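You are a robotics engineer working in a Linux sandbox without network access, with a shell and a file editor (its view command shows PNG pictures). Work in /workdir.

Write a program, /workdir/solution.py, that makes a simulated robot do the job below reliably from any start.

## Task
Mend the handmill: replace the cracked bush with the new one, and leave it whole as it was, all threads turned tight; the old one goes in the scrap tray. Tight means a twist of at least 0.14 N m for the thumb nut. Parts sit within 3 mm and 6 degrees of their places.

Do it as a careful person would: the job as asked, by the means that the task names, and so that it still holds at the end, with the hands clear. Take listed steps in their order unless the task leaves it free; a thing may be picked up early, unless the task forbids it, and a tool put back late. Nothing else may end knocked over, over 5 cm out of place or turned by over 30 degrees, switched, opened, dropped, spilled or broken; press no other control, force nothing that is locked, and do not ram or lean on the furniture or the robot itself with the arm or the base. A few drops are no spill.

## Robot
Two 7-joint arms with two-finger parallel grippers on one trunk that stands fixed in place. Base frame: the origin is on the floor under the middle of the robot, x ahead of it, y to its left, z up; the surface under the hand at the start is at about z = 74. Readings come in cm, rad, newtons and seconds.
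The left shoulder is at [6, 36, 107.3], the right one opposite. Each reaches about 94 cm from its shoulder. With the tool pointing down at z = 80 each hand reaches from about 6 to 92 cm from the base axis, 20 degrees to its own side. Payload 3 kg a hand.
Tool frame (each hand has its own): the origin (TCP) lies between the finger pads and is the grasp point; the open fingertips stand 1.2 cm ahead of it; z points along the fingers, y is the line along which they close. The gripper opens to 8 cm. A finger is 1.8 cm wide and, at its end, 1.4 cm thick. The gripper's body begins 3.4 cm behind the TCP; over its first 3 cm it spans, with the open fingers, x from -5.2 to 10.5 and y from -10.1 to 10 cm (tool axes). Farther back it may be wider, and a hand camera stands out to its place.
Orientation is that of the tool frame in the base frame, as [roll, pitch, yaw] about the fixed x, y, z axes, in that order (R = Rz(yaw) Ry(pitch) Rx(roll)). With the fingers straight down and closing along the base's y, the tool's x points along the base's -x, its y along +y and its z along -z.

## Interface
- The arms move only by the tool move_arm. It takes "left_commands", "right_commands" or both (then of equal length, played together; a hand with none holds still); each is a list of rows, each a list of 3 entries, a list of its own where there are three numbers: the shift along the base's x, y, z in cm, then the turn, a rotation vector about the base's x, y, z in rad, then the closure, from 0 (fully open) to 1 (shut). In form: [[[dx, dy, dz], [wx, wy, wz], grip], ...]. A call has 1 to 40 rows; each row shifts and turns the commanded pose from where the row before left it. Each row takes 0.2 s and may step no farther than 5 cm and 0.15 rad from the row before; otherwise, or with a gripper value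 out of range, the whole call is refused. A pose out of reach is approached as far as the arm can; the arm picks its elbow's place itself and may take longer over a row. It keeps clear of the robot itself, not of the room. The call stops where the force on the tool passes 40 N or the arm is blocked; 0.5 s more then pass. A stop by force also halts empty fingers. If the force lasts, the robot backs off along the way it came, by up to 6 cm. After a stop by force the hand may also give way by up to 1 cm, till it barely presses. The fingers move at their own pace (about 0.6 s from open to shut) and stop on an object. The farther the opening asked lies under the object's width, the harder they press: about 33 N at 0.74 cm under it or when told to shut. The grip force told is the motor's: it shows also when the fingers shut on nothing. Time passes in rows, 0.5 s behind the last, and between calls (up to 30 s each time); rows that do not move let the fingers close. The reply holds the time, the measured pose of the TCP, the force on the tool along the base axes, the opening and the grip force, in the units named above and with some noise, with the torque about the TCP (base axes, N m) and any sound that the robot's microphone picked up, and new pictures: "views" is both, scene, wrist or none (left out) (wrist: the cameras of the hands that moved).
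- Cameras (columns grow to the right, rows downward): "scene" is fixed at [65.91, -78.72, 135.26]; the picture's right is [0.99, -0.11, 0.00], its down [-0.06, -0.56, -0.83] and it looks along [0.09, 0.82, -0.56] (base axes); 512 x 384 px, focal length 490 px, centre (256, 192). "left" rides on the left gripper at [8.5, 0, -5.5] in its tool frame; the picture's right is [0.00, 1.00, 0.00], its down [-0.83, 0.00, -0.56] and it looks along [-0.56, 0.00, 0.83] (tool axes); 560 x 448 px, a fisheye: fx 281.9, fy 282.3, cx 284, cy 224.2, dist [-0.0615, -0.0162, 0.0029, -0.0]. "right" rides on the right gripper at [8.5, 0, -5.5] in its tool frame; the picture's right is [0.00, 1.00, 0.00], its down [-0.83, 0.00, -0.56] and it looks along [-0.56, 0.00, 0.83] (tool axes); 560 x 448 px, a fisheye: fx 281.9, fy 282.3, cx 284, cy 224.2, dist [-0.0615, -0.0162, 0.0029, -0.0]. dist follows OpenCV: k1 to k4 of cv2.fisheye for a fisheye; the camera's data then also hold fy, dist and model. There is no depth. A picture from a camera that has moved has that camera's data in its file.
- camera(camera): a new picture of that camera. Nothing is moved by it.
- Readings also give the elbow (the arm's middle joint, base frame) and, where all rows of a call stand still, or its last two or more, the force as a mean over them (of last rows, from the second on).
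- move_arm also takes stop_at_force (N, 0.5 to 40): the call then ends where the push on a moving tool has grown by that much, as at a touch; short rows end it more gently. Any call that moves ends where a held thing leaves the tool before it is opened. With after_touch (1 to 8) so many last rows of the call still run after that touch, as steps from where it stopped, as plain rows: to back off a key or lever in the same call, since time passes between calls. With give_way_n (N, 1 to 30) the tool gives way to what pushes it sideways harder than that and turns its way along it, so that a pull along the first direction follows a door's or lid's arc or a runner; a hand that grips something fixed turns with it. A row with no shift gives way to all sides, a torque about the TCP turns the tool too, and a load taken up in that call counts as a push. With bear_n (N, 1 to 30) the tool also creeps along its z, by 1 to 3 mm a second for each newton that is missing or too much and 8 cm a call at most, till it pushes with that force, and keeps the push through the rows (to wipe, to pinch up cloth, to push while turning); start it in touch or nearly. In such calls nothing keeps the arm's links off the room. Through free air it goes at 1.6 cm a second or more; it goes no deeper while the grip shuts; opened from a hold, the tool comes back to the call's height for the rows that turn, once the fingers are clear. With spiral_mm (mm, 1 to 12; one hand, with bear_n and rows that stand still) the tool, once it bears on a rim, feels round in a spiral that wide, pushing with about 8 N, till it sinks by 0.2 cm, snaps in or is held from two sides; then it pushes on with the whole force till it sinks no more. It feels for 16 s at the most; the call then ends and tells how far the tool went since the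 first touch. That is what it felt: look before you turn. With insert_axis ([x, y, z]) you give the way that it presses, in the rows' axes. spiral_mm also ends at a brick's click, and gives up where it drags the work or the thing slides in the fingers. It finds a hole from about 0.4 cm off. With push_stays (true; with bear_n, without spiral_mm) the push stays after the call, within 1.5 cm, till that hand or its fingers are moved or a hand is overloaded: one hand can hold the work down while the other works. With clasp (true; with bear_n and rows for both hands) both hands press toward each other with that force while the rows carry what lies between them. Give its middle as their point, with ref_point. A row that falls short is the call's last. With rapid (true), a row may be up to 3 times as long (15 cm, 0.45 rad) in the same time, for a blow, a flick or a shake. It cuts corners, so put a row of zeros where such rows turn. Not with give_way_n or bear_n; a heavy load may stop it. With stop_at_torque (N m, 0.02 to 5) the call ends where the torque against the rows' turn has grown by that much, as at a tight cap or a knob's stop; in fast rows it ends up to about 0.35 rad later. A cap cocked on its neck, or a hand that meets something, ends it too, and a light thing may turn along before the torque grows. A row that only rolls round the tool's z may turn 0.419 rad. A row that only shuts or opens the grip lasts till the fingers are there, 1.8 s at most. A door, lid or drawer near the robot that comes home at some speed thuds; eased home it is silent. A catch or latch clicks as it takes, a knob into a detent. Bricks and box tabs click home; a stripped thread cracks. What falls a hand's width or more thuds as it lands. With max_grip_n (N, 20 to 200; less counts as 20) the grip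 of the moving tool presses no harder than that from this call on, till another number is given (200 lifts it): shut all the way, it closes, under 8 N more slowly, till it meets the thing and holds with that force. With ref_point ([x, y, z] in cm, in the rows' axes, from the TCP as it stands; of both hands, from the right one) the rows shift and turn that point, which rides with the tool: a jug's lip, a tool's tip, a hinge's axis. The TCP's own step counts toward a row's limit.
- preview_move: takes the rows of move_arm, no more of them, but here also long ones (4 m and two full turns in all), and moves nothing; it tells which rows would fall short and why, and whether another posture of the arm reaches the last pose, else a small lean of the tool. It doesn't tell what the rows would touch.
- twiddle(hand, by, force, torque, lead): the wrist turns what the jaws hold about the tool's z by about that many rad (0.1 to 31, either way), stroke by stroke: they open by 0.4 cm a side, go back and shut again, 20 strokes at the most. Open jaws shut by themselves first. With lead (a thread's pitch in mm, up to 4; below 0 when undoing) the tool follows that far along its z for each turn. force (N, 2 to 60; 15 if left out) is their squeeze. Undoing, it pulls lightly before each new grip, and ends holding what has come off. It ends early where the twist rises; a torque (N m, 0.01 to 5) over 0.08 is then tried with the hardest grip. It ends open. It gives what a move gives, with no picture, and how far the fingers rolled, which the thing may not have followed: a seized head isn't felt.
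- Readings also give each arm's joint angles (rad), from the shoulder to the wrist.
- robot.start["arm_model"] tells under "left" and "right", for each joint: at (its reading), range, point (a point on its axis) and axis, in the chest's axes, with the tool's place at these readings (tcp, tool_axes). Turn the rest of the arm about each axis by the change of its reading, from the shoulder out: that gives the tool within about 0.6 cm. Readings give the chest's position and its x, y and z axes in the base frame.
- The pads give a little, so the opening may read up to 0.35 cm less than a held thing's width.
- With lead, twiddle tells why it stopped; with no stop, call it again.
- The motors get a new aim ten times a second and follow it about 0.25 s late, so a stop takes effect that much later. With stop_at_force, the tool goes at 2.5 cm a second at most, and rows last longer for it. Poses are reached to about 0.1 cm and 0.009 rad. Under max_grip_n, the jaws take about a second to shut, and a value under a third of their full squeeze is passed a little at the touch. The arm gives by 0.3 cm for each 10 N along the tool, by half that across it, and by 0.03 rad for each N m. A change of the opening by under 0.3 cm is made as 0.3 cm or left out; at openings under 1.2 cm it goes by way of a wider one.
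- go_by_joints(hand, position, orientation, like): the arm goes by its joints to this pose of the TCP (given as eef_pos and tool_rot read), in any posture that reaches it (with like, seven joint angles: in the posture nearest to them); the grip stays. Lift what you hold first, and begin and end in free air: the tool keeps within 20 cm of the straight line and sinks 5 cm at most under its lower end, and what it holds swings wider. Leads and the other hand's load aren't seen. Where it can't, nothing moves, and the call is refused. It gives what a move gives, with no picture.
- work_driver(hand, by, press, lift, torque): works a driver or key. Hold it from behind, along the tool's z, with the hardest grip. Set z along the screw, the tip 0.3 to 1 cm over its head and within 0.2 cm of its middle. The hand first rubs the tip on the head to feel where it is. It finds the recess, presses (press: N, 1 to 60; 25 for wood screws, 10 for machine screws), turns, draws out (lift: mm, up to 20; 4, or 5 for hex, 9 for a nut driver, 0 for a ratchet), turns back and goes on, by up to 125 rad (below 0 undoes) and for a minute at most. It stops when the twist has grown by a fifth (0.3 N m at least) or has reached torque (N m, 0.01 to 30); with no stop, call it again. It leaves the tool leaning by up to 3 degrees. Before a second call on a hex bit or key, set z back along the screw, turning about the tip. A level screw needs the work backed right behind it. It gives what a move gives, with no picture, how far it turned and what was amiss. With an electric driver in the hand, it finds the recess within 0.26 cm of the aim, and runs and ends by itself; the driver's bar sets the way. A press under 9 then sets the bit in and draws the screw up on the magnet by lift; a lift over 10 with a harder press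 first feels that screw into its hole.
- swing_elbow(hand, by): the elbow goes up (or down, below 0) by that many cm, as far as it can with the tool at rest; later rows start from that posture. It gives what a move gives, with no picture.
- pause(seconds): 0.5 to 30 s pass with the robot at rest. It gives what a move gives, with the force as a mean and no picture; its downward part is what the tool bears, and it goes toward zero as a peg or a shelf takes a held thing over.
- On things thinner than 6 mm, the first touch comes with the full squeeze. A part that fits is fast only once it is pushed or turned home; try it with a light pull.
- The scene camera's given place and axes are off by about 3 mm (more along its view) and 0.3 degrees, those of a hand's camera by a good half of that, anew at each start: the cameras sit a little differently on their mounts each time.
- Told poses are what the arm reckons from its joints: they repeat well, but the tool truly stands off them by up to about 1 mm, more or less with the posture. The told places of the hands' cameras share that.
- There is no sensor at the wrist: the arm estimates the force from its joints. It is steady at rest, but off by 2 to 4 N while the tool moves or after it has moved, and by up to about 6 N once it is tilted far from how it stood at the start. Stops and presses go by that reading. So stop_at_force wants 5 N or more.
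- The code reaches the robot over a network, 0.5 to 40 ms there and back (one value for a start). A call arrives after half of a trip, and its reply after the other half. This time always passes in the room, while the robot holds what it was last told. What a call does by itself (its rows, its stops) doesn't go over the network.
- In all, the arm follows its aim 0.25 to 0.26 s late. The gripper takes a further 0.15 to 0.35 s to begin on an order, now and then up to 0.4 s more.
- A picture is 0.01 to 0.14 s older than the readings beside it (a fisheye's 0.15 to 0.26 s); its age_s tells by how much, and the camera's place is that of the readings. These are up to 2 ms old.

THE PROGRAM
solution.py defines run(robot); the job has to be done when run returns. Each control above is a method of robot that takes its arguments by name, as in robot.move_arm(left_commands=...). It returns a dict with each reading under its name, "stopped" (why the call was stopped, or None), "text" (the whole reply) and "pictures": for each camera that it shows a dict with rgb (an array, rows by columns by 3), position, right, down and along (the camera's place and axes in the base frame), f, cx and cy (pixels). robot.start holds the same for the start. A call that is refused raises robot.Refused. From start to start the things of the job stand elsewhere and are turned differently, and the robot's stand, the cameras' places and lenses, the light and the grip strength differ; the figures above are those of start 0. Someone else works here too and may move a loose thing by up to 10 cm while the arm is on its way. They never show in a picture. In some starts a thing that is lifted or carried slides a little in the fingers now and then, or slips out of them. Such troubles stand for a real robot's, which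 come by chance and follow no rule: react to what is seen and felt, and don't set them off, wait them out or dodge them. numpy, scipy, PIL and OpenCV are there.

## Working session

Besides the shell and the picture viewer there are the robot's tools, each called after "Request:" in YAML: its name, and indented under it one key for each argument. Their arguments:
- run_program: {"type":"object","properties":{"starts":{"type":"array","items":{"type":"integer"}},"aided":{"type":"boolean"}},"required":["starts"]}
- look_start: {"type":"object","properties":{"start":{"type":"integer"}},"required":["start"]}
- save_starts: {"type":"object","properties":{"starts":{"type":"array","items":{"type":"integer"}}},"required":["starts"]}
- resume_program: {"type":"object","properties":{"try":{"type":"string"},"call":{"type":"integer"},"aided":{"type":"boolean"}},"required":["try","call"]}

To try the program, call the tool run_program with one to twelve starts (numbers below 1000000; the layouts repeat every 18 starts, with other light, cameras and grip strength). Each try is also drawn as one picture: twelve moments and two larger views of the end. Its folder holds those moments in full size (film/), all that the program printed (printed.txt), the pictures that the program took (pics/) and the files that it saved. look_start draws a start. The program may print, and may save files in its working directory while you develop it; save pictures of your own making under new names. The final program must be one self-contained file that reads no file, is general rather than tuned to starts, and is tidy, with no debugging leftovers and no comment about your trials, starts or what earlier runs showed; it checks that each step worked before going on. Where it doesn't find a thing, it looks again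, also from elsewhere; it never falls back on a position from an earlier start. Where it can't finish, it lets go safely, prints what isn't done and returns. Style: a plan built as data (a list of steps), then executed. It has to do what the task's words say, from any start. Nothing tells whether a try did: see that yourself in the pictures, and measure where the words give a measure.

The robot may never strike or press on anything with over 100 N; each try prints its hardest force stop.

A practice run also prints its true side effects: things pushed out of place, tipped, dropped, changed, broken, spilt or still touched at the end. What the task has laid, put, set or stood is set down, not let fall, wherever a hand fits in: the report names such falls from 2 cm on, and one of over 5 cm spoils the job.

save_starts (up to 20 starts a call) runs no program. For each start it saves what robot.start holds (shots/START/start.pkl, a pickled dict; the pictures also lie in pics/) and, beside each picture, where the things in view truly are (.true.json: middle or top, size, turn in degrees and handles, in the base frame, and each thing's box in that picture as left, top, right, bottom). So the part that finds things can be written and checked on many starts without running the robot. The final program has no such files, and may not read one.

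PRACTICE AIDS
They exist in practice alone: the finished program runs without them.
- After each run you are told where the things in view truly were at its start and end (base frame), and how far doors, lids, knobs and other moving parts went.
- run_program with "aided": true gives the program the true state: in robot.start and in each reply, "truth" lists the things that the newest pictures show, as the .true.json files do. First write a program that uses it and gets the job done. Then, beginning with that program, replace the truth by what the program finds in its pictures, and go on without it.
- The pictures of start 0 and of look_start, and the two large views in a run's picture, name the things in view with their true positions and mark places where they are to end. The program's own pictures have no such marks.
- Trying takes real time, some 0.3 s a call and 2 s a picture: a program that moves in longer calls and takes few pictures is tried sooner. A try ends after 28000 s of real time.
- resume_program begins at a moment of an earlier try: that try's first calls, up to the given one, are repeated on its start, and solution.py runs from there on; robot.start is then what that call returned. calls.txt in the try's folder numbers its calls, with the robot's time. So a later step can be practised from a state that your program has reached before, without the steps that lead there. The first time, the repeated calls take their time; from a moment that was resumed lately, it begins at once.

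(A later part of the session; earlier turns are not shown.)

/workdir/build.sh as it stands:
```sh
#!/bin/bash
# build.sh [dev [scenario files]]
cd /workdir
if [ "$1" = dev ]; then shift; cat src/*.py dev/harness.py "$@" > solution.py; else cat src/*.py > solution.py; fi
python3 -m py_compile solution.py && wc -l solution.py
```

```bash
cd /workdir && cat src/f_plan.py
```

```text
# ---------------------------------------------------------------- choosing grips and ways

HOVER = 6.5
FINGER_PLAY = 1.4
MOST_TOOL_LEAN = 56.0
STROKE = 60.0
NUT_OPENING = 3.6
ROOM = 0.2

# Shifts of the tool, in its own frame, with which its pads may still meet on a part.
PAD_SHIFTS = np.array([(x, 0, z) for x in np.arange(-1.5, 1.6, 0.25) for z in np.arange(-1.6, 0.5, 0.2)])

# The leans that a part may be let go in at each goal, with their costs. Off upright, it tips as it will.
LEANS = {'spindle': {0: 0}, 'tray': {0: 0, 90: 5},
         'table': {0: 0, 8: 15, 16: 40, 90: 200, 100: 215, 110: 240, **dict.fromkeys((40, 56, 72, 130, 155, 180), 400)}}

# pose: of the part in the tool's frame; width: of the part between the fingers.
Load = namedtuple('Load', 'arm name pose width')


def squared(name, pose):
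    """A part's pose in the tool's frame once the flat pads have centred it and turned it square to them."""
    held, axis = apply(pose, PARTS[name].grip if name == 'runner' else SHAPES[name].middle), pose[:3, 2]
    square = turn_onto(axis, axis * ([0, 1, 0] if abs(axis[1]) > 0.71 else [1, 0, 1]))
    return frame(held * [1, 0, 1], square) @ frame(-held) @ pose


class Grip(namedtuple('Grip', 'cost arm tool pose width')):
    """The tool's pose to shut the fingers in, on a part that lies in a pose."""

    def load(self, name, rise=0.0):
        return Load(self.arm, name, squared(name, inverse(raised(self.tool, rise)) @ self.pose), self.width)


def cheapest(option):
    return option[0]


def standing(pose):
    return lean(pose) < 6


class Planner:
    """Chooses hand poses that are in reach and clear of what the scene holds."""

    def __init__(self, scene, arms):
        self.scene, self.arms = scene, arms

    def is_clear(self, arm, tool, gap, cloud, margin, load=None, floor=TABLE):
        return (arm.clearance(tool, gap, cloud, load, floor) >= margin
                and arm.clearance(raised(tool, 2.0), gap, self.scene.fence + 2.0 * UP) >= 1.5)

    def can_work(self, arm, tool, gap, cloud, rise):
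        """Whether the hand can come straight down to the pose from so far above it."""
        return (arm.reaches(tool) and arm.reaches(raised(tool, rise), spare=0.2)
                and all(self.is_clear(arm, raised(tool, height), gap, cloud, ROOM) for height in (0, 1.5, 3.5, rise)))

    def route(self, arm, goal, load=None):
        """Poses that lead to the goal: with a load as low as the things allow, without one above them all."""
        cloud = self.scene.cloud()
        if load:
            step, margin, floor, gap, cargo = 2.5, 1.1, self.scene.floor(), load.width, Thing(SHAPES[load.name], load.pose)
        else:
            step, margin, floor, gap, cargo = 4.0, 1.6, self.scene.top(), arm.opening, None
        straight = [arm.aim, *arm.way(arm.aim, goal, step)]
        inward = unit((arm.shoulder - straight[len(straight) // 2][:3, 3]) * [1, 1, 0])
        for bow in (0, 8, 16, 28):
            poses = [frame(bow * math.sin(math.pi * i / (len(straight) - 1)) * inward) @ pose
                     for i, pose in enumerate(straight)]
            lifts = [next((lift for lift in np.arange(0, 30, 0.7)
                           if self.is_clear(arm, raised(pose, lift), gap, cloud, margin, cargo, floor)), None)
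                     for pose in poses]
            if None in lifts:
                continue
            heights = np.array([pose[2, 3] for pose in poses]) + lifts
            for _ in range(len(poses) ** 2):
                heights[1:-1] = np.maximum(heights[1:-1], (heights[:-2] + heights[2:]) / 2)
            poses = [raised(pose, height - pose[2, 3]) for pose, height in zip(poses, heights)]
            if all(arm.reaches(pose, spare=0.0) for pose in poses[1:-1]):
                stops = [arm.aim, poses[0], *poses, poses[-1], goal]
                return [pose for a, b in itertools.pairwise(stops) for pose in arm.way(a, b, step + 0.8, 8.2)]
        raise Trouble('there is no clear way for the %s hand' % arm.side)

    def lookout(self, point, arms, unlike=(), apart=38.0):
        """A hand and a pose to see the point from, from another side than the views before."""
        cloud, options = self.scene.cloud(), []
        for arm, swing, tilt, back in itertools.product(arms, range(-180, 180, 30), (0, -15, 15, -30, 30),
                                                        (8, 12, 17, 23, 28)):
            axes = down(heading(point - arm.shoulder) + swing, tilt)
            tool = frame(point - back * axes[:, 2], axes)
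            cost = back + 0.3 * abs(tilt) + 0.02 * abs(swing) + 0.05 * np.linalg.norm(arm.aim[:3, 3] - point)
            options.append((cost, arm, tool))
        for _, arm, tool in sorted(options, key=cheapest):
            eye = apply(tool, CAMERA)
            front = point + 0.5 * UP + unit(eye - point)
            if (arm.reaches(tool)
                    and all(angle_between(eye - point, view.pose[:3, 3] - point) > apart for view in unlike)
                    and not any(shape.hides(apply(inverse(pose), eye), apply(inverse(pose), [front]))[0]
                                for shape, pose in self.scene.things())
                    and self.is_clear(arm, tool, 8.0, cloud, 3.0, floor=self.scene.floor())):
                return arm, tool
        return None

    def grips(self, arm, name):
        """The ways to take a part as it lies, before reach and room are asked."""
        part, pose = PARTS[name], self.scene.poses[name]
        on_end = abs(lean(pose) - 90) > 55
        for pose in [pose] if on_end or part.shape is not BUSH else [pose, flipped(pose)]:
            axis = pose[:3, 2]
            if on_end:
                point = apply(pose, part.grip) if axis[2] > 0 else apply(pose, part.shape.middle) + 0.4 * UP
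                base = turn_onto(UP * np.sign(axis[2]), axis) if lean(pose) % 179 > 4 else np.eye(3)
                base, yaws = base @ yawed(heading(pose[:3, 0])), range(0, 360, 15)
            else:
                point, yaws = apply(pose, part.shape.middle), range(0, 360, 90)
                base = turn_onto(towards(heading(axis)), axis) @ yawed(heading(axis))
            for yaw, (skew, roll), tilt in itertools.product(yaws, self.askews(name, on_end), range(-100, 101, 4)):
                across = not on_end and yaw % 180 == 90
                axes = yawed(skew) @ base @ down(yaw, tilt, roll)
                slant = math.degrees(math.acos(np.clip(-axes[2, 2], -1, 1)))
                if slant > (35 if name == 'runner' else MOST_TOOL_LEAN) or (across and abs(skew) + abs(roll) > 20):
                    continue
                tool = frame(point + (0.8 * axis if part.shape is BUSH and not on_end and not across else 0), axes)
                cost = slant * (1.4 if axes[2, 0] < 0 else 1.0) + 0.03 * abs(arm.twist(tool) - 45 * arm.sign)
                cost += 8 * across + 3 * abs(skew) + 4 * abs(roll)
                if name == 'runner':
                    # Its weight turns the runner between the pads unless they close along the peg's offset.
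                    lever = abs(math.cos(math.radians(yaw)))
                    cost += 10 * lever + 150 * max(lever - 0.5, 0)
                yield Grip(cost, arm, tool, pose, part.shape.height if across else part.width)

    def askews(self, name, on_end):
        """The skews and rolls by which the fingers may stand off square to a part, which then gives way."""
        if name == 'runner' or self.scene.place_of(name) == 'spindle':
            return [(0, 0)]
        skews = [] if on_end else [20, 40, 60, 80] if name == 'thumb nut' else [20]
        return [(0, 0)] + [(side * skew, side * roll) for side in (1, -1)
                           for skew, roll in [(0, 12), (0, 24)] + [(skew, 0) for skew in skews]]

    def fitted(self, grip, name, cloud):
        """The grip, shifted as little as makes room for the hand; None if it then wouldn't hold."""
        tool, gap = grip.tool, grip.width + FINGER_PLAY
        hand, axis = hand_shape(round(gap, 1)), grip.pose[:3, 2] @ tool[:3, :3]
        slack = 0.0 if standing(grip.pose) else 0.2 * SHAPES[name].height
        pinched = np.multiply.outer([-slack, 0, slack], axis)[:, None] - PAD_SHIFTS
        holds = (np.abs(pinched[..., ::2] - [0, 0.25]) < [0.65, 0.76]).all(axis=2).any(axis=0)
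        shifts = PAD_SHIFTS[holds & (hand.lowest(tool) + PAD_SHIFTS @ tool[2, :3] > TABLE + ROOM)]
        near = apply(inverse(tool), cloud)
        near = near[np.abs(near[:, 0]) < 14]
        apart = hand.distance(near)
        for point in near[np.argsort(apart)[:60:6]]:
            shifts = shifts[hand.distance(point - shifts) > ROOM]
        near = near[apart < 2.5]
        costs = np.linalg.norm(shifts * [20, 0, 10], axis=1)
        roomy = (i for i in np.argsort(costs) if hand.distance(near - shifts[i]).min(initial=9) > ROOM)
        for i in itertools.islice(roomy, 3):
            shifted = tool @ frame(shifts[i])
            if self.can_work(grip.arm, shifted, gap, cloud, self.rise(name, self.scene.place_of(name))):
                return grip._replace(cost=grip.cost + costs[i], tool=shifted)
        return None

    @staticmethod
    def rise(name, place):
        """How far above its grip a part is clear of the spindle, and well seen."""
        return max(HOVER, SPINDLE_TIP + 1.9 - PARTS[name].seat) if place == 'spindle' else HOVER

    @staticmethod
    def stances(load, goal):
        """The leans that the hand could let a part go in at the goal: (cost, lean, the part's axes)."""
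        shape, hand = SHAPES[load.name], hand_shape(round(load.width + FINGER_PLAY, 1))
        axis = down(0) @ load.pose[:3, 2]
        hinge = unit(np.cross(axis, UP)) if abs(axis[2]) < 0.9999 else np.array([0.0, 1.0, 0.0])
        ground = PARTS[load.name].seat * (goal == 'spindle')
        for slant, cost in LEANS['spindle' if load.name == 'runner' else goal if goal in LEANS else 'table'].items():
            axes = turn((angle_between(axis, UP) - slant) * hinge) @ down(0) @ load.pose[:3, :3]
            tool = resting(shape, axes, ground * UP) @ inverse(load.pose)
            if angle_between(tool[:3, 2], -UP) <= MOST_TOOL_LEAN and hand.lowest(tool) > 0.2:
                yield cost, slant, axes

    def settings(self, load, goal, start):
        """The poses a part could be set down in at the goal: (cost, pose)."""
        part, scene, arm = PARTS[load.name], self.scene, load.arm
        if goal == 'spindle':
            spots = [(0.0, scene.on_axis(part.seat)[:3, 3])]
        elif goal == 'tray':
            spots = [(abs(x), apply(scene.poses['tray'], [x, 0, TRAY_FLOOR])) for x in (0, 2, -2)]
        else:
            spots = scene.free_spots(load.name, start, [a.shoulder for a in self.arms if a is arm or goal == 'middle'])
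        for (penalty, slant, axes), (cost, place) in itertools.product(list(self.stances(load, goal))[:3], spots):
            outward = heading(place - arm.shoulder)
            best, weight, swings = outward, 0.03, np.arange(-180, 180, 15)
            if load.name == 'runner' and goal == 'spindle':
                best, swings = scene.runner_yaw - heading(axes[:, 0]), [0]
            elif 30 < slant < 150 and goal != 'tray':
                # A lying part is easiest to stand up when its top faces the shoulder.
                best, weight = outward + 180 - heading(axes[:, 2]), 0.3
            for swing in swings:
                yield cost + penalty + weight * abs(swing), resting(part.shape, yawed(best + swing) @ axes, place)

    def setting(self, load, goal, start):
        """The best pose to set a held part down in at the goal, with its cost; or None."""
        cloud, rise = self.scene.cloud(load.name), self.rise(load.name, goal)
        for cost, pose in sorted(self.settings(load, goal, start), key=cheapest):
            if self.can_work(load.arm, pose @ inverse(load.pose), load.width + FINGER_PLAY, cloud, rise):
                return cost, pose
        return None

    def transfers(self, name, goal):
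        """The ways for one hand to take a part to the goal, the best first: (arm, poses on the way, grip)."""
        start, cloud = self.scene.poses[name][:3, 3], self.scene.cloud(name)
        at_spindle = 'spindle' in (goal, self.scene.place_of(name))
        options, found, settings = [], [], {}
        for grip in (grip for arm in self.arms for grip in self.grips(arm, name) if arm.reaches(grip.tool)):
            grip = grip._replace(cost=grip.cost + 8 * (at_spindle and not grip.arm.calibrated))
            stance = next(self.stances(grip.load(name, rise=0.5), goal), None)
            if stance:
                options.append((grip.cost + stance[0], grip))
        for _, grip in sorted(options, key=cheapest):
            grip = self.fitted(grip, name, cloud)
            if grip is None:
                continue
            load = grip.load(name)
            alike = (grip.arm.side, *np.round(load.pose[:3, 0 if name == 'runner' else 2:], 1).ravel())
            if alike not in settings:
                settings[alike] = self.setting(load, goal, start)
            if settings[alike]:
                found.append((grip.cost + settings[alike][0], grip))
            if len(found) >= 10:
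                break
        for _, grip in sorted(found, key=cheapest):
            setting = self.setting(grip.load(name), goal, start)
            if setting:
                tools = grip.tool, setting[1] @ inverse(grip.load(name).pose)
                yield grip.arm, [raised(tool, rise) for tool in tools for rise in (HOVER, 0)], grip

    def wrenches(self):
        """The ways to turn the nut clear of the peg, the best first: (arm, poses of a stroke, its middle)."""
        point = apply(self.scene.on_axis(THREAD_START), PARTS['thumb nut'].grip)
        peg, cloud = heading(self.scene.poses['runner'][:3, 0]), self.scene.cloud('thumb nut')
        options = [(abs(tilt) + 3 * abs(roll) + 0.01 * abs(swing) + 8 * (not arm.calibrated), arm,
                    frame(point, down(peg + swing, tilt, roll)))
                   for arm, swing, tilt, roll in itertools.product(
                       self.arms, range(-180, 180, 5), range(-24, 25, 4), (0, -2, 2, -4, 4, -6, 6))]
        for _, arm, tool in sorted(options, key=cheapest):
            stroke = [spun(tool, share * STROKE) for share in (-0.5, -0.25, 0, 0.25, 0.5)]
            if (all(arm.reaches(pose, spare=0.5) for pose in stroke)
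                    and all(self.is_clear(arm, pose, NUT_OPENING, cloud, 0.3) for pose in stroke)
                    and self.can_work(arm, tool, NUT_OPENING + 0.6, cloud, HOVER)):
                yield arm, stroke, tool
```

```bash
cd /workdir && sed -n 1,330p src/g_job.py
```

```text
# ---------------------------------------------------------------- the work

STATIONS = [(56, 22, 111, 0), (70, 12, 106, -25), (52, 8, 104, 30)]
PROBES = sorted(grid(0.46, 0.15), key=lambda shift: math.hypot(shift[0], 1.3 * shift[1]))
TIGHT = 0.14
TRIES = 8


class Job:
    def __init__(self, robot):
        self.arms = [Arm(robot, 'left'), Arm(robot, 'right')]
        self.scene = Scene()
        self.planner = Planner(self.scene, self.arms)
        self.load = None
        self.astray, self.unmoved, self.detour = set(), set(), []

    # moving

    def make_way(self, arm):
        """Takes the other hand out of this one's way, and eases this arm if it is wound up."""
        for other in self.arms:
            if other is not arm and not other.is_home:
                self.go_home(other)
        if arm.is_wound and not self.load:
            self.go_home(arm)

    def go_home(self, arm):
        try:
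            self.fly(arm, arm.home, None)
        except Trouble:
            arm.go(raised(arm.aim, max(self.scene.top() + 12.0 - arm.aim[2, 3], 0.0)))
            if arm.pose[2, 3] > self.scene.top() + 8.0:
                arm.unwind()
            if not arm.is_home:
                raise
        if arm.is_wound:
            arm.unwind()

    def choose(self, options):
        """The first option whose poses its arm says it can go through: (arm, choice), or None."""
        for arm, poses, choice in itertools.islice(options, 30):
            self.make_way(arm)
            if arm.previews_well(poses):
                return arm, choice
        return None

    def travel(self, arm, goal, opening=None):
        """Takes a hand to a pose through free air."""
        self.make_way(arm)
        self.fly(arm, goal, opening)

    def fly(self, arm, goal, opening):
        load = self.load if self.load and self.load.arm is arm else None
        stopped = arm.follow(self.planner.route(arm, goal, load))
        self.check_load()
        if stopped:
            raise Trouble('the %s hand was stopped on its way: %s' % (arm.side, stopped))
        if opening is not None and opening != arm.opening:
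            arm.set_fingers(opening)

    def hover(self, arm, tool, opening, name):
        """Brings the open hand above a part, after a look from above all things; returns a close picture."""
        height = max(HOVER, self.scene.top() + 3.0 - tool[2, 3])
        self.travel(arm, raised(tool, height), opening)
        view = arm.look()
        self.confirm_neighbours(view, name)
        if height > HOVER + 2.0:
            arm.go(raised(tool, HOVER), step=2.5)
            view = arm.look()
        return view

    def come_down(self, arm, tool):
        """Brings the open hand down around a part, feeling its way for the last of it."""
        arm.go(raised(tool, arm.aim[2, 3] - tool[2, 3]))
        if arm.go(raised(tool, 4.5), step=1.5) or arm.go(tool, step=0.5, stop_at_force=10):
            arm.feel(4.0, force=20, step=0.5)
            raise Trouble('the %s hand met something on its way down' % arm.side)
        arm.settle(tool)

    # looking

    def overview(self, station):
        views = []
        for arm in self.arms:
            x, y, z, yaw = station
            self.travel(arm, frame([x, y * arm.sign, z], down(yaw * arm.sign)), opening=8.0)
            views.append(arm.look())
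        return views

    def look_at(self, point, arms, count):
        """Up to so many pictures of a point from different sides."""
        views = []
        while len(views) < count:
            option = self.planner.lookout(point, arms, views) or self.planner.lookout(point, arms, views, apart=18.0)
            if option is None:
                break
            self.travel(*option, opening=8.0)
            views.append(option[0].look())
        return views

    def cargo(self):
        return [Thing(SHAPES[self.load.name], self.load.arm.pose @ self.load.pose)] if self.load else []

    def lose(self, name):
        self.scene.missing.add(name)
        raise Trouble('the %s is not where it was' % name)

    def confirm(self, name, view):
        """Measures a thing anew where it is thought to be; returns how it has shifted."""
        before = self.scene.poses[name]
        pose, share = self.scene.measure(name, view, self.cargo())
        if share > GOOD_FIT:
            self.scene.put(name, pose)
        elif name not in self.unmoved:
            self.lose(name)
        return self.scene.poses[name] @ inverse(before)

    def confirm_neighbours(self, view, *but):
        """Makes sure that the things near the hand are still where they were."""
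        scene = self.scene
        for name, pose in scene.poses.items():
            if name in (*but, *scene.missing, *self.unmoved) or (name in PARTS and scene.place_of(name) != 'table'):
                continue
            shown = len(outline(SHAPES[name], pose, view, [*scene.things(name), *self.cargo()])[0])
            if (level_distance(pose[:3, 3], view.hand.pose[:3, 3]) < 24 and shown > 0.6 * len(SHAPES[name].fixed_edges)
                    and scene.measure(name, view, self.cargo())[1] < 0.25):
                self.lose(name)

    def inspect(self, name, place):
        """Looks closely at a place; yields the share and the pose of what may be the part there."""
        scene = self.scene
        views = self.look_at(place, self.arms, 2)
        if not views:
            return
        spots = scene.spots(views, name, place)
        nearest = next((spot for spot in spots if level_distance(spot, place) < 5), place)
        for spot in [nearest] + [spot for spot in spots[:1] if 5 < level_distance(spot, place) < 16]:
            pose, share = scene.identify(name, spot, views)
            if share > GOOD_FIT and scene.is_credible(name, pose, views):
                yield share, pose

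    def sightings(self, name, near, views):
        """Inspects what the views show, then the place itself, then the whole table."""
        tried = []
        for station in [None, *STATIONS]:
            views = self.overview(station) if station else views
            places = [place for place in (self.scene.spots(views, name, near) if views else [])
                      if min(level_distance(place, arm.shoulder) for arm in self.arms) < 98
                      and all(level_distance(place, other) > 2 for other in tried)][:3]
            tried += places
            for place in places + [near + 1.5 * UP] * (station is None):
                yield from self.inspect(name, place)

    def find_part(self, name, near, views):
        """Finds a part: the first thing that surely is it, or else the likeliest."""
        best = (0.0, None)
        for sighting in self.sightings(name, near, views):
            best = max(best, sighting, key=lambda found: found[0])
            if best[0] > SURE_FIT:
                break
        if best[1] is None:
            raise Trouble('the %s is nowhere to be seen' % name)
        self.scene.put(name, self.scene.levelled(name, best[1]))

    def search(self, name):
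        """Looks for a thing around the place it was last seen at, then all over the table."""
        last = np.array([*self.scene.poses[name][:2, 3], TABLE])
        last = last + self.scene.ground(last) * UP
        views = self.look_at(last + 10 * UP, self.arms, 2)
        if name in PARTS:
            return self.find_part(name, last, views)
        find = self.find_mill if name == 'bed' else self.find_tray
        if not (views and find(views)) and not any(find(self.overview(station)) for station in STATIONS):
            raise Trouble('the %s is nowhere to be seen' % name)

    def find_tray(self, views):
        pose = self.scene.find_tray(views)
        if pose is not None:
            self.scene.put('tray', pose)
        return pose is not None

    def find_mill(self, views):
        """Finds the bed in the views and measures it from close by, with the runner if that is on it."""
        scene = self.scene
        pose = scene.find_bed(views)
        if pose is None:
            return False
        scene.put('bed', pose)
        scene.missing.add('bed')
        close = self.measure_bed(min(self.arms, key=lambda arm: level_distance(arm.shoulder, pose[:3, 3])))
        if close and 'runner' in scene.stack():
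            runner, share = scene.turn_runner(scene.on_axis(PLATEAU), close, [0, 0, 0, 0, 0, 4])
            if share > GOOD_FIT:
                scene.put('runner', runner)
                scene.runner_yaw = heading(runner[:3, 0])
        return bool(close)

    def measure_bed(self, arm):
        """Measures the bed from three sides, and with it how the hand's camera sits on its mount.

        Returns the pictures, or None if they don't show the bed.
        """
        scene, mount = self.scene, arm.mount.copy()
        views = self.look_at(scene.on_axis(12.5)[:3, 3], [arm], 3)
        others, doubt = scene.things('bed'), [0.4, 0.4, 0, 0, 0, 0]
        if not views:
            return None
        pose, _ = best_fit(BED, [scene.poses['bed']], views, grid(2.5, 0.2), doubt, others)
        pose, share = fit(BED, pose, views, doubt, others, mount_doubt=[0.15] * 6)
        if share < GOOD_FIT:
            arm.mount[:] = mount
            return None
        scene.put('bed', pose)
        arm.calibrated = True
        return views

    def calibrate(self, arm):
        if not self.measure_bed(arm):
            self.lose('bed')

    # holding

    def check_load(self):
        """Raises if the part that was held has left the fingers."""
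        load = self.load
        if load and load.arm.gap < 1.3:
            self.load = None
            self.scene.poses[load.name] = load.arm.pose @ load.pose
            self.scene.missing.add(load.name)
            self.astray.add(load.name)
            raise Trouble('the %s slipped out of the fingers' % load.name)

    def measure_load(self):
        """Measures how the part sits in the fingers, where it may have slid; returns the picture."""
        arm, name = self.load.arm, self.load.name
        view = arm.look()
        self.check_load()
        pose, doubt = arm.pose @ self.load.pose, [0.3, 0.3, 0.3, 3, 3, 3 * (name == 'runner')]
        across = unit(np.cross(arm.pose[:3, 1], UP))
        slides = np.array([z * UP + x * across for z in np.arange(-3.0, 0.61, 0.12) for x in np.arange(-0.48, 0.49, 0.12)])
        best, share = best_fit(SHAPES[name], [pose], [view], slides, doubt, self.scene.things())
        if share < 0.7:
            pitched = [arm.pose @ frame(axes=turn([0, pitch, 0])) @ self.load.pose for pitch in range(-30, 31, 6)]
            other = best_fit(SHAPES[name], pitched, [view], slides, doubt, self.scene.things())
            best, share = other if other[1] > share + 0.05 else (best, share)
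        if share > 0.45:
            self.load = self.load._replace(pose=inverse(arm.pose) @ best)
        return view

    def take_hold(self, arm, name, width):
        """Shuts the fingers on a part, which centres it between them."""
        arm.set_fingers(0.0)
        if abs(arm.gap - width) > 0.75:
            arm.set_fingers(width + FINGER_PLAY)
            self.lose(name)
        self.unmoved.discard(name)
        pose = squared(name, inverse(arm.pose) @ self.scene.poses.pop(name))
        self.load = Load(arm, name, pose, max(width, arm.gap))

    def pick(self, name, grip):
        scene, arm = self.scene, grip.arm
        scene.put(name, grip.pose)
        place = scene.place_of(name)
        view = self.hover(arm, grip.tool, grip.width + FINGER_PLAY, 'bed' if place == 'spindle' else name)
        shift = self.confirm('bed', view) if place == 'spindle' else self.confirm(name, view)
        if place == 'spindle' and name == 'runner':
            shift = self.confirm(name, view) @ shift
        self.come_down(arm, shift @ grip.tool)
        self.take_hold(arm, name, grip.width)
        if place in ('spindle', 'mill'):
            rise = SPINDLE_TIP + 0.5 - PARTS[name].seat - PARTS[name].mouth if place == 'spindle' else 2.5
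            stuck = arm.feel(rise, force=25, step=0.5)
            self.check_load()
            if stuck:
                self.let_go()
                scene.missing.add(name)
                raise Trouble('the %s is caught on the mill' % name)

    def let_go(self):
        """Opens the fingers where the part is."""
        arm, name, pose, width = self.load
        self.scene.put(name, arm.pose @ pose)
        arm.set_fingers(min(width + FINGER_PLAY, 8.0))
        self.load = None

    def load_above(self, target):
        """How far the held part's lowest point is above where it is in the target pose."""
        shape = SHAPES[self.load.name]
        return shape.lowest(self.load.arm.pose @ self.load.pose) - shape.lowest(target)

    def lower(self, target):
        """Lowers the held part until it rests where it is meant to."""
        arm, tool = self.load.arm, target @ inverse(self.load.pose)
        arm.go(raised(tool, arm.aim[2, 3] - tool[2, 3]), step=1.0)
        for _ in range(4):
            above = self.load_above(target)
            touched = above > 1.7 and arm.feel(1.5 - above, step=0.5) or arm.feel(-min(above, 1.5) - 1.0)
            self.check_load()
            if touched and self.load_above(target) > 0.3:
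                self.measure_load()
            if touched and self.load_above(target) < 0.6:
                return
        raise Trouble('the %s does not come to rest' % self.load.name)

    def slip_over_spindle(self, target):
        """Lowers the held part onto the spindle; where it lands on the tip, tries again a little aside."""
        arm, part = self.load.arm, PARTS[self.load.name]
        start, mouth = SPINDLE_TIP + 0.5 - part.mouth - part.seat, part.mouth * UP
        for probe in PROBES:
            tool = target @ inverse(self.load.pose)
            if not arm.reaches(raised(tool, start), spare=0.3):
                tool = frame(apply(target, mouth) - apply(arm.aim @ self.load.pose, mouth)) @ arm.aim
            tool = raised(frame(yawed(heading(tool[:3, 1]) - 90) @ probe) @ tool, start)
            arm.go(raised(tool, max(arm.aim[2, 3] - tool[2, 3], 0)), step=1.0)
            arm.go(tool, step=0.5, stop_at_force=7)
            self.check_load()
            arm.settle(tool, apply(self.load.pose, mouth))
            above = start
            for force in (7.0, 13.0):
                arm.feel(-above - 0.15, force)
                self.check_load()
                self.measure_load()
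                above = (arm.pose @ self.load.pose - target)[2, 3]
                if above < 0.25 or (above < start - 1.5 and self.load_above(target) < 0.6):
                    return
                if above > start - 0.9:
                    break
            arm.feel(start - above, force=25, step=0.5)
```

```bash
cd /workdir && sed -n 331,600p src/g_job.py; cat dev/harness.py; cat dev/drops.py
```

```text
            self.check_load()
        raise Trouble('the %s does not go onto the spindle' % self.load.name)

    def put_down(self, goal, target):
        scene, (arm, name, _, _) = self.scene, self.load
        rise = self.planner.rise(name, goal) if goal == 'spindle' else 4.0
        self.travel(arm, raised(target @ inverse(self.load.pose), 3.0 if name == 'thumb nut' else rise))
        view = self.measure_load()
        holder = {'spindle': 'bed', 'tray': 'tray'}.get(goal)
        if holder:
            target = self.confirm(holder, view) @ target
        self.confirm_neighbours(view, holder)
        (self.slip_over_spindle if goal == 'spindle' else self.lower)(target)
        self.let_go()
        self.astray.discard(name)
        scene.put(name, settled(name, target))
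        if arm.go(raised(arm.aim, HOVER), step=1.5):
            raise Trouble('the %s hand was held back' % arm.side)
        self.confirm(name, arm.look())

    def unload(self, goals):
        """Sets the held part down at the first of the goals that its hand can serve."""
        for goal in goals:
            option = self.planner.setting(self.load, goal, self.load.arm.pose[:3, 3])
            if option and (goal != 'spindle' or self.load.arm.calibrated):
                return self.put_down(goal, option[1])
        raise Trouble('there is no place to set the %s down' % self.load.name)

    # turning the nut

    def at_nut(self):
        """Brings a hand's open fingers around the nut; returns the hand and its pose there."""
        while (way := self.choose(self.planner.wrenches())) and not way[0].calibrated:
            self.calibrate(way[0])
        if way is None:
            raise Trouble('no hand can turn the nut')
        arm, tool = way
        view = self.hover(arm, tool, NUT_OPENING + 0.6, 'bed')
        tool = self.confirm('bed', view) @ tool
        self.confirm('runner', view)
        self.come_down(arm, tool)
        return arm, arm.aim

    def strokes_between(self, height):
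        """How many strokes the nut is away from this height on the thread."""
        return int(abs(self.scene.poses['thumb nut'][2, 3] - TABLE - height) / PITCH * 360 / STROKE)

    def strokes(self, arm, middle, sense, count, push=0.0):
        """Turns the nut by so many strokes, anticlockwise for sense 1, pushing it down by so much."""
        swing = 20.5 if lean(middle) > 179.5 and not push else 8.0
        first, last = spun(middle, -sense * STROKE / 2), spun(middle, sense * STROKE / 2)
        pushed = [raised(first, -push)] if push else []
        forth = [first, *pushed, *arm.way(raised(first, -push), raised(last, -push), swing=swing)]
        back = [forth[-1], *arm.way(forth[-1], first, swing=swing)]
        for done in range(0, count, 4):
            poses = [arm.aim, *arm.way(arm.aim, first), *forth]
            openings = [NUT_OPENING] * (len(poses) - len(forth)) + [0.0] * len(forth)
            more = min(count - done, 4) - 1
            openings += ([NUT_OPENING] * len(back) + [0.0] * len(forth)) * more
            if arm.follow(poses + (back + forth) * more, openings) or abs(arm.gap - PARTS['thumb nut'].width) > 0.4:
                arm.set_fingers(NUT_OPENING + 0.6)
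                self.lose('thumb nut')

    @staticmethod
    def comes_off(arm):
        """Pulls lightly at the nut, and goes on lifting if it follows."""
        start, before = arm.aim, arm.pose[2, 3]
        arm.go(raised(start, 0.3), step=0.1)
        if arm.pose[2, 3] - before > 0.15 and not arm.feel(1.0, step=0.15):
            return True
        arm.go(start, step=0.2)
        return False

    @staticmethod
    def slow_stroke(arm, middle, opening):
        """A tightening stroke in short steps; returns the gaps and the twists read after them."""
        arm.set_fingers(NUT_OPENING)
        arm.go(spun(middle, STROKE / 2))
        arm.set_fingers(opening)
        readings = []
        for angle in np.linspace(STROKE / 2, -STROKE / 2, 9)[1:]:
            arm.go(spun(middle, angle), swing=4.0)
            readings.append((arm.gap, arm.reading('ft_torque')[2]))
        return np.transpose(readings)

    def is_tight(self, arm, middle):
        """A tight nut stands while the pads ride over its knurl, and bears more than the twist asked."""
        gaps, twists = self.slow_stroke(arm, middle, 0.0)
        if (gaps - np.minimum.accumulate(gaps)).max() < 0.035:
            return False
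        _, idle = self.slow_stroke(arm, middle, NUT_OPENING)
        return np.mean(twists - idle) > TIGHT

    def nut_height(self, arm):
        """Lets go of the nut and measures how far it stands above its seat."""
        scene = self.scene
        arm.set_fingers(NUT_OPENING + 0.6)
        arm.go(raised(arm.aim, HOVER), step=1.5)
        view = arm.look()
        self.confirm('bed', view)
        pose, share = best_fit(NUT, [scene.on_axis(NUT_SEAT)], [view], np.outer(np.arange(-0.3, 1.6, 0.1), UP),
                               [0.02, 0.02, 0.3, 0, 0, 0], scene.things('thumb nut'))
        if share < GOOD_FIT:
            self.lose('thumb nut')
        scene.put('thumb nut', pose)
        return pose[2, 3] - TABLE - NUT_SEAT

    # the steps

    def take_stock(self):
        scene = self.scene
        for station in STATIONS:
            scene.forget()
            views = self.overview(station)
            scene.chart_table(views)
            bed = scene.find_bed(views)
            if bed is None or not self.find_tray(views):
                continue
            scene.put('bed', bed)
            for name, height in (('cracked bush', PLATEAU), ('runner', PLATEAU), ('thumb nut', NUT_SEAT)):
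                scene.put(name, scene.on_axis(height))
            scene.chart_table(views)
            if self.find_mill(views) and scene.runner_yaw is not None:
                return self.find_part('new bush', bed[:3, 3], views)
        scene.forget()
        raise Trouble('the mill or the tray is nowhere to be seen')

    def unscrew(self):
        name = 'thumb nut'
        if self.load or self.scene.place_of(name) != 'spindle':
            return
        arm, middle = self.at_nut()
        self.strokes(arm, middle, 1, self.strokes_between(THREAD_START) - 6)
        for _ in range(16):
            self.strokes(arm, middle, 1, 3)
            held = inverse(arm.pose) @ self.scene.on_axis(THREAD_START)
            if self.comes_off(arm):
                del self.scene.poses[name]
                self.load = Load(arm, name, held, PARTS[name].width)
                return self.check_load()
        self.nut_height(arm)
        raise Trouble('the thumb nut does not come off')

    def is_at(self, name, goal):
        scene = self.scene
        if self.load or scene.place_of(name) != goal:
            return False
        pose = scene.poses[name]
        if goal == 'spindle':
            askew = name == 'runner' and abs(wrap(heading(pose[:3, 0]) - scene.runner_yaw)) > 4
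            return standing(pose) and pose[2, 3] - TABLE < PARTS[name].seat + 0.3 and not askew
        return goal == 'tray' or standing(pose)

    def bring(self, name, goal):
        """Takes a part to the goal: by way of the table where it must be stood up or change hands.

        A part that has merely fallen into its place is taken up again and set down properly.
        """
        scene = self.scene
        for _ in range(6):
            there = self.is_at(name, goal)
            if there and name not in self.astray:
                return
            stages = [goal] if there else list(dict.fromkeys([goal, 'middle', 'table']))
            if not self.load:
                if goal == 'spindle' and lean(scene.poses[name]) > 35:
                    stages = ['table']
                while stages and not (way := self.choose(self.planner.transfers(name, stages[0]))):
                    del stages[0]
                if not way:
                    return None if there else self.out_of_reach(name)
                if 'spindle' in (stages[0], scene.place_of(name)) and not way[0].calibrated:
                    self.calibrate(way[0])
                    continue
                self.pick(name, way[1])
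            self.unload([*stages, 'table'])
        raise Trouble('the %s does not stay where it is put' % name)

    def out_of_reach(self, name):
        """Gives up on a part for now. If the runner may be in the way, plans to lift that off for a while."""
        scene, stack = self.scene, self.scene.stack()
        beside = level_distance(scene.poses[name][:3, 3], scene.poses['bed'][:3, 3]) < 15
        if beside and 'runner' in stack and name not in stack and not self.detour:
            self.astray.add(name)
            self.detour = [('runner', 'table'), (name, 'table')] + [('runner', 'spindle')] * ('new bush' in stack)
        scene.missing.add(name)
        raise Trouble('no hand can take the %s' % name)

    def screw_tight(self):
        self.bring('thumb nut', 'spindle')
        arm, middle = self.at_nut()
        self.strokes(arm, middle, -1, 3, push=0.12)
        self.strokes(arm, middle, -1, self.strokes_between(NUT_SEAT) - 7)
        for _ in range(10):
            if self.is_tight(arm, middle):
                break
            self.strokes(arm, middle, -1, 2)
        else:
            self.nut_height(arm)
            raise Trouble('the thumb nut does not get tight')
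        if self.nut_height(arm) > 0.25:
            raise Trouble('the thumb nut is tight above its seat')

    def withdraw(self):
        for arm in self.arms:
            self.go_home(arm)

    # getting over troubles

    def recover(self):
        """Finds again what has been lost, with both hands free. What was only hard to see is noted as unmoved."""
        scene = self.scene
        if scene.missing and self.load:
            self.unload(['table'])
        for name in SHAPES:
            if name in scene.missing and name in scene.poses:
                before = scene.poses[name]
                self.unmoved.discard(name)
                self.search(name)
                if name not in self.astray and np.linalg.norm((scene.poses[name] - before)[:3, 3]) < 0.7:
                    self.unmoved.add(name)
        while self.detour:
            self.bring(*self.detour[0])
            del self.detour[0]

    def attempt(self, action, arguments):
        self.unmoved.clear()
        for _ in range(TRIES):
            try:
                self.recover()
                action(self, *arguments)
                return True
            except Trouble as trouble:
                print('   ', trouble)
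        return False

    def give_up(self):
        for way_out in (lambda: self.load and self.unload(['table']), lambda: self.load and self.let_go(), self.withdraw):
            try:
                way_out()
            except Trouble as trouble:
                print('   ', trouble)


PLAN = [
    ('find the mill, the tray and the new bush', Job.take_stock),
    ('unscrew the thumb nut', Job.unscrew),
    ('lay the thumb nut aside', Job.bring, 'thumb nut', 'table'),
    ('lift off the runner', Job.bring, 'runner', 'table'),
    ('put the cracked bush in the scrap tray', Job.bring, 'cracked bush', 'tray'),
    ('put the new bush on the spindle', Job.bring, 'new bush', 'spindle'),
    ('put the runner back', Job.bring, 'runner', 'spindle'),
    ('put the thumb nut back and turn it tight', Job.screw_tight),
    ('take the hands away', Job.withdraw),
]


def run(robot):
    job = Job(robot)
    for index, (title, action, *arguments) in enumerate(PLAN):
        print(title)
        if not job.attempt(action, arguments):
            job.give_up()
            print('Not done:', '; '.join(step[0] for step in PLAN[index:]))
            return
    print('Done: the handmill is mended.')


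# ======================= dev harness =======================
import time, pickle, traceback
np.set_printoptions(precision=2, suppress=True, linewidth=220)
_LOG = open('log.txt', 'w'); _S = dict(clock=0.0, truth={}, n=0); _REC = []
_NAMES = {'bed': 'bed stone', 'runner': 'runner stone', 'tray': 'scrap tray'}
_print = print
def log(*a): _print('%6.1f' % _S['clock'], '#%d' % _S['n'], *a, file=_LOG, flush=True)
def print(*a):
    log('>>>', *a)
    if a[0] == '   ' or a[0].startswith(('Not', 'Done')): _print('%.0f' % _S['clock'], *[str(x)[:45].strip() for x in a])
def _note(r):
    t = r.get('truth')
    if r.get('pictures'):
        _S['fresh'] = set()
        for x in t or []:
            if 'centre' in x: _S['truth'][x['name']] = x; _S['fresh'].add(x['name'])
    if 'clock' in r: _S['clock'] = r['clock']
class _Robot:
    def __init__(s, r): s._r = r; s.start = r.start; s.Refused = r.Refused; _note(r.start)
    def __getattr__(s, k):
        def call(**kw):
            r = getattr(s._r, k)(**kw); _S['n'] += 1; _note(r)
            if k == 'move_arm':
                h = 'left' if 'left_commands' in kw else 'right'
                extra = [x for x in r['text'].split('\n') if not x.startswith(('left_', 'right_', 'clock', 'chest', 'pictures')) and 'joints allow' not in x and x != r['stopped']]
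                log('     mv', h[0], len(kw[h + '_commands']), {a: b for a, b in kw.items() if 'comm' not in a} or '', r[h + '_eef_pos'], 'F', r[h + '_wrist_force'], 'Tz', r[h + '_ft_torque'][2], 'gap', r[h + '_finger_gap'], (r['stopped'] or '')[:100], extra or '')
            if k == 'go_by_joints': log('UNWIND', kw['hand'], r[kw['hand'] + '_joint angles'], r[kw['hand'] + '_eef_pos'], r['stopped'])
            if k == 'preview_move' and 'every' not in r['text']: log('     preview', r['text'][:160])
            return r
        return call
def _vs(name, pose):
    t = _S['truth'].get(_NAMES.get(name, name))
    if t is None or pose is None: return ''
    c = apply(pose, [0, 0, {'bed': 5.6, 'tray': 1.1, 'runner': 5.45}.get(name, SHAPES[name].height / 2)])
    return 'est %s lean %.1f yaw %.0f | err %s tilt %s yaw %s%s' % (c, lean(pose), heading(pose[:3, 0]), c - t['centre'], t['tilt'], t['yaw'], '' if t['name'] in _S['fresh'] else ' (stale)')
def _tool(t): return '%s yaw %.0f slant %.0f%s' % (t[:3, 3], wrap(heading(t[:3, 1]) - 90), angle_between(t[:3, 2], -UP), ' camdown' if t[2, 0] < -0.02 else '')
def _hook(cls, name, tell):
    f = getattr(cls, name); static = isinstance(cls.__dict__[name], staticmethod)
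    def g(*a, **k):
        t0 = time.process_time(); r = f(*a, **k); dt = time.process_time() - t0
        m = tell(r, *a, **k)
        if m is not None: log(name, m, '(%.1fs)' % dt if dt > 1 else '')
        return r
    setattr(cls, name, staticmethod(g) if static else g)
_bf = best_fit
def best_fit(*a, **k):
    r = _bf(*a, **k); _S['share'] = r[1]; return r
_look = Arm.look
def _look2(s):
    v = _look(s); v.n = _S['n']
    _REC.append(dict(n=_S['n'], side=s.side, mount=s.mount.copy(), tool=s.pose, gap=s.gap, poses=dict(_J[0].scene.poses), missing=set(_J[0].scene.missing), load=_J[0].load and (_J[0].load.name, _J[0].load.pose), truth={k: _S['truth'][k] for k in _S['fresh']}))
    return v
Arm.look = _look2
_J = []; _init = Job.__init__
def _init2(s, r): _init(s, r); _J.append(s)
Job.__init__ = _init2
_hook(Scene, 'measure', lambda r, s, n, *a: '%s q%.2f %s' % (n, r[1], _vs(n, r[0])))
_hook(Scene, 'identify', lambda r, s, n, p, v: '%s at %s q%.2f %s' % (n, p, r[1], _vs(n, r[0])))
_hook(Scene, 'spots', lambda r, s, v, n, near: '%s %s' % (n, [p.round(0).tolist() for p in r]))
_hook(Scene, 'find_bed', lambda r, *a: _vs('bed', r)); _hook(Scene, 'find_tray', lambda r, *a: _vs('tray', r))
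_hook(Scene, 'turn_runner', lambda r, *a: 'q%.2f %s' % (r[1], _vs('runner', r[0])))
_hook(Job, 'measure_bed', lambda r, s, a: '%s %s %d views %s' % (a.side, a.mount, len(r or []), _vs('bed', s.scene.poses['bed'])))
_hook(Job, 'measure_load', lambda r, s: '%s q%.2f inhand %s %s' % (s.load.name, _S['share'], s.load.pose[:3, 3], _vs(s.load.name, s.load.arm.pose @ s.load.pose)))
_hook(Job, 'slow_stroke', lambda r, a, m, o: '%s %s mean %.2f force %s' % (r[0], r[1], r[1].mean(), a.reading('finger_force')))
_hook(Scene, 'is_credible', lambda r, *a: None if r else 'NO'); _hook(Job, 'nut_height', lambda r, s, a: '%.2f q%.2f %s' % (r, _S['share'], _vs('thumb nut', s.scene.poses['thumb nut'])))
_hook(Job, 'choose', lambda r, s, o: str(r and (r[0].side, _tool(r[1].tool) + ' cost %.0f' % r[1].cost if isinstance(r[1], Grip) else _tool(r[1]))))
_pd = Job.put_down
def _pd2(s, g, t):
    log('put_down', s.load.name, g, t[:3, 3], 'lean %.0f' % lean(t)); return _pd(s, g, t)
Job.put_down = _pd2
_hook(Planner, 'route', lambda r, s, a, g, l=None: '%s to %s top %.1f q %s' % (a.side, _tool(g), max(p[2, 3] for p in r), a.reading('joint angles')[:3]))
_run = run
def run(robot):
    try: (globals().get('scenario') or _run)(_Robot(robot))
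    except Exception: log(traceback.format_exc()); _print(traceback.format_exc()[-600:])
    finally:
        sc = _J[0].scene
        pickle.dump(dict(rec=_REC, room=sc.room.astype(np.float16), fence=sc.fence.astype(np.float16)), open('rec.pkl', 'wb')); _LOG.close()


# ---- practice only: lets parts go at random moments to exercise the recovery
_DROPS = dict(rate={'thumb nut': 0.035, 'runner': 0.015, 'cracked bush': 0.03, 'new bush': 0.03}, most={'thumb nut': 3, 'runner': 2, 'cracked bush': 2, 'new bush': 2})
_follow = Arm.follow
def _follow2(s, poses, openings=None, **o):
    job = _J[0]; load = job.load
    if 'rng' not in _DROPS: _DROPS['rng'] = np.random.default_rng(int(np.asarray(s.robot.start['pictures']['scene']['rgb']).sum()) + _DROPS.get('seed', 0))
    if load and load.arm is s and not openings and s.opening == 0 and _DROPS['most'][load.name] > 0 and not o and len(poses) > 4:
        hits = np.flatnonzero(_DROPS['rng'].random(len(poses)) < 1.6 * _DROPS['rate'][load.name])
        if len(hits):
            k = hits[0]; _DROPS['most'][load.name] -= 1
            part = (list(poses) + [poses[-1]] * 4)[:k + 4]
            _follow(s, part, [0.0] * k + [load.width + 0.9] * 4)
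            _follow(s, [raised(s.aim, 1.5), raised(s.aim, 3.0), raised(s.aim, 4.5)], [load.width + 0.9] * 3); s.set_fingers(0.0)
            at = part[min(k + 2, len(part) - 1)] @ load.pose
            log('INJECTED drop', load.name, at[:3, 3], 'off axis %.1f' % level_distance(at[:3, 3], job.scene.poses['bed'][:3, 3]))
            return 'the held thing left the tool'
    return _follow(s, poses, openings, **o)
Arm.follow = _follow2
```

```bash
cd /workdir && ./build.sh dev && cp -r src tmp/src_018
```

```text
1830 solution.py
```

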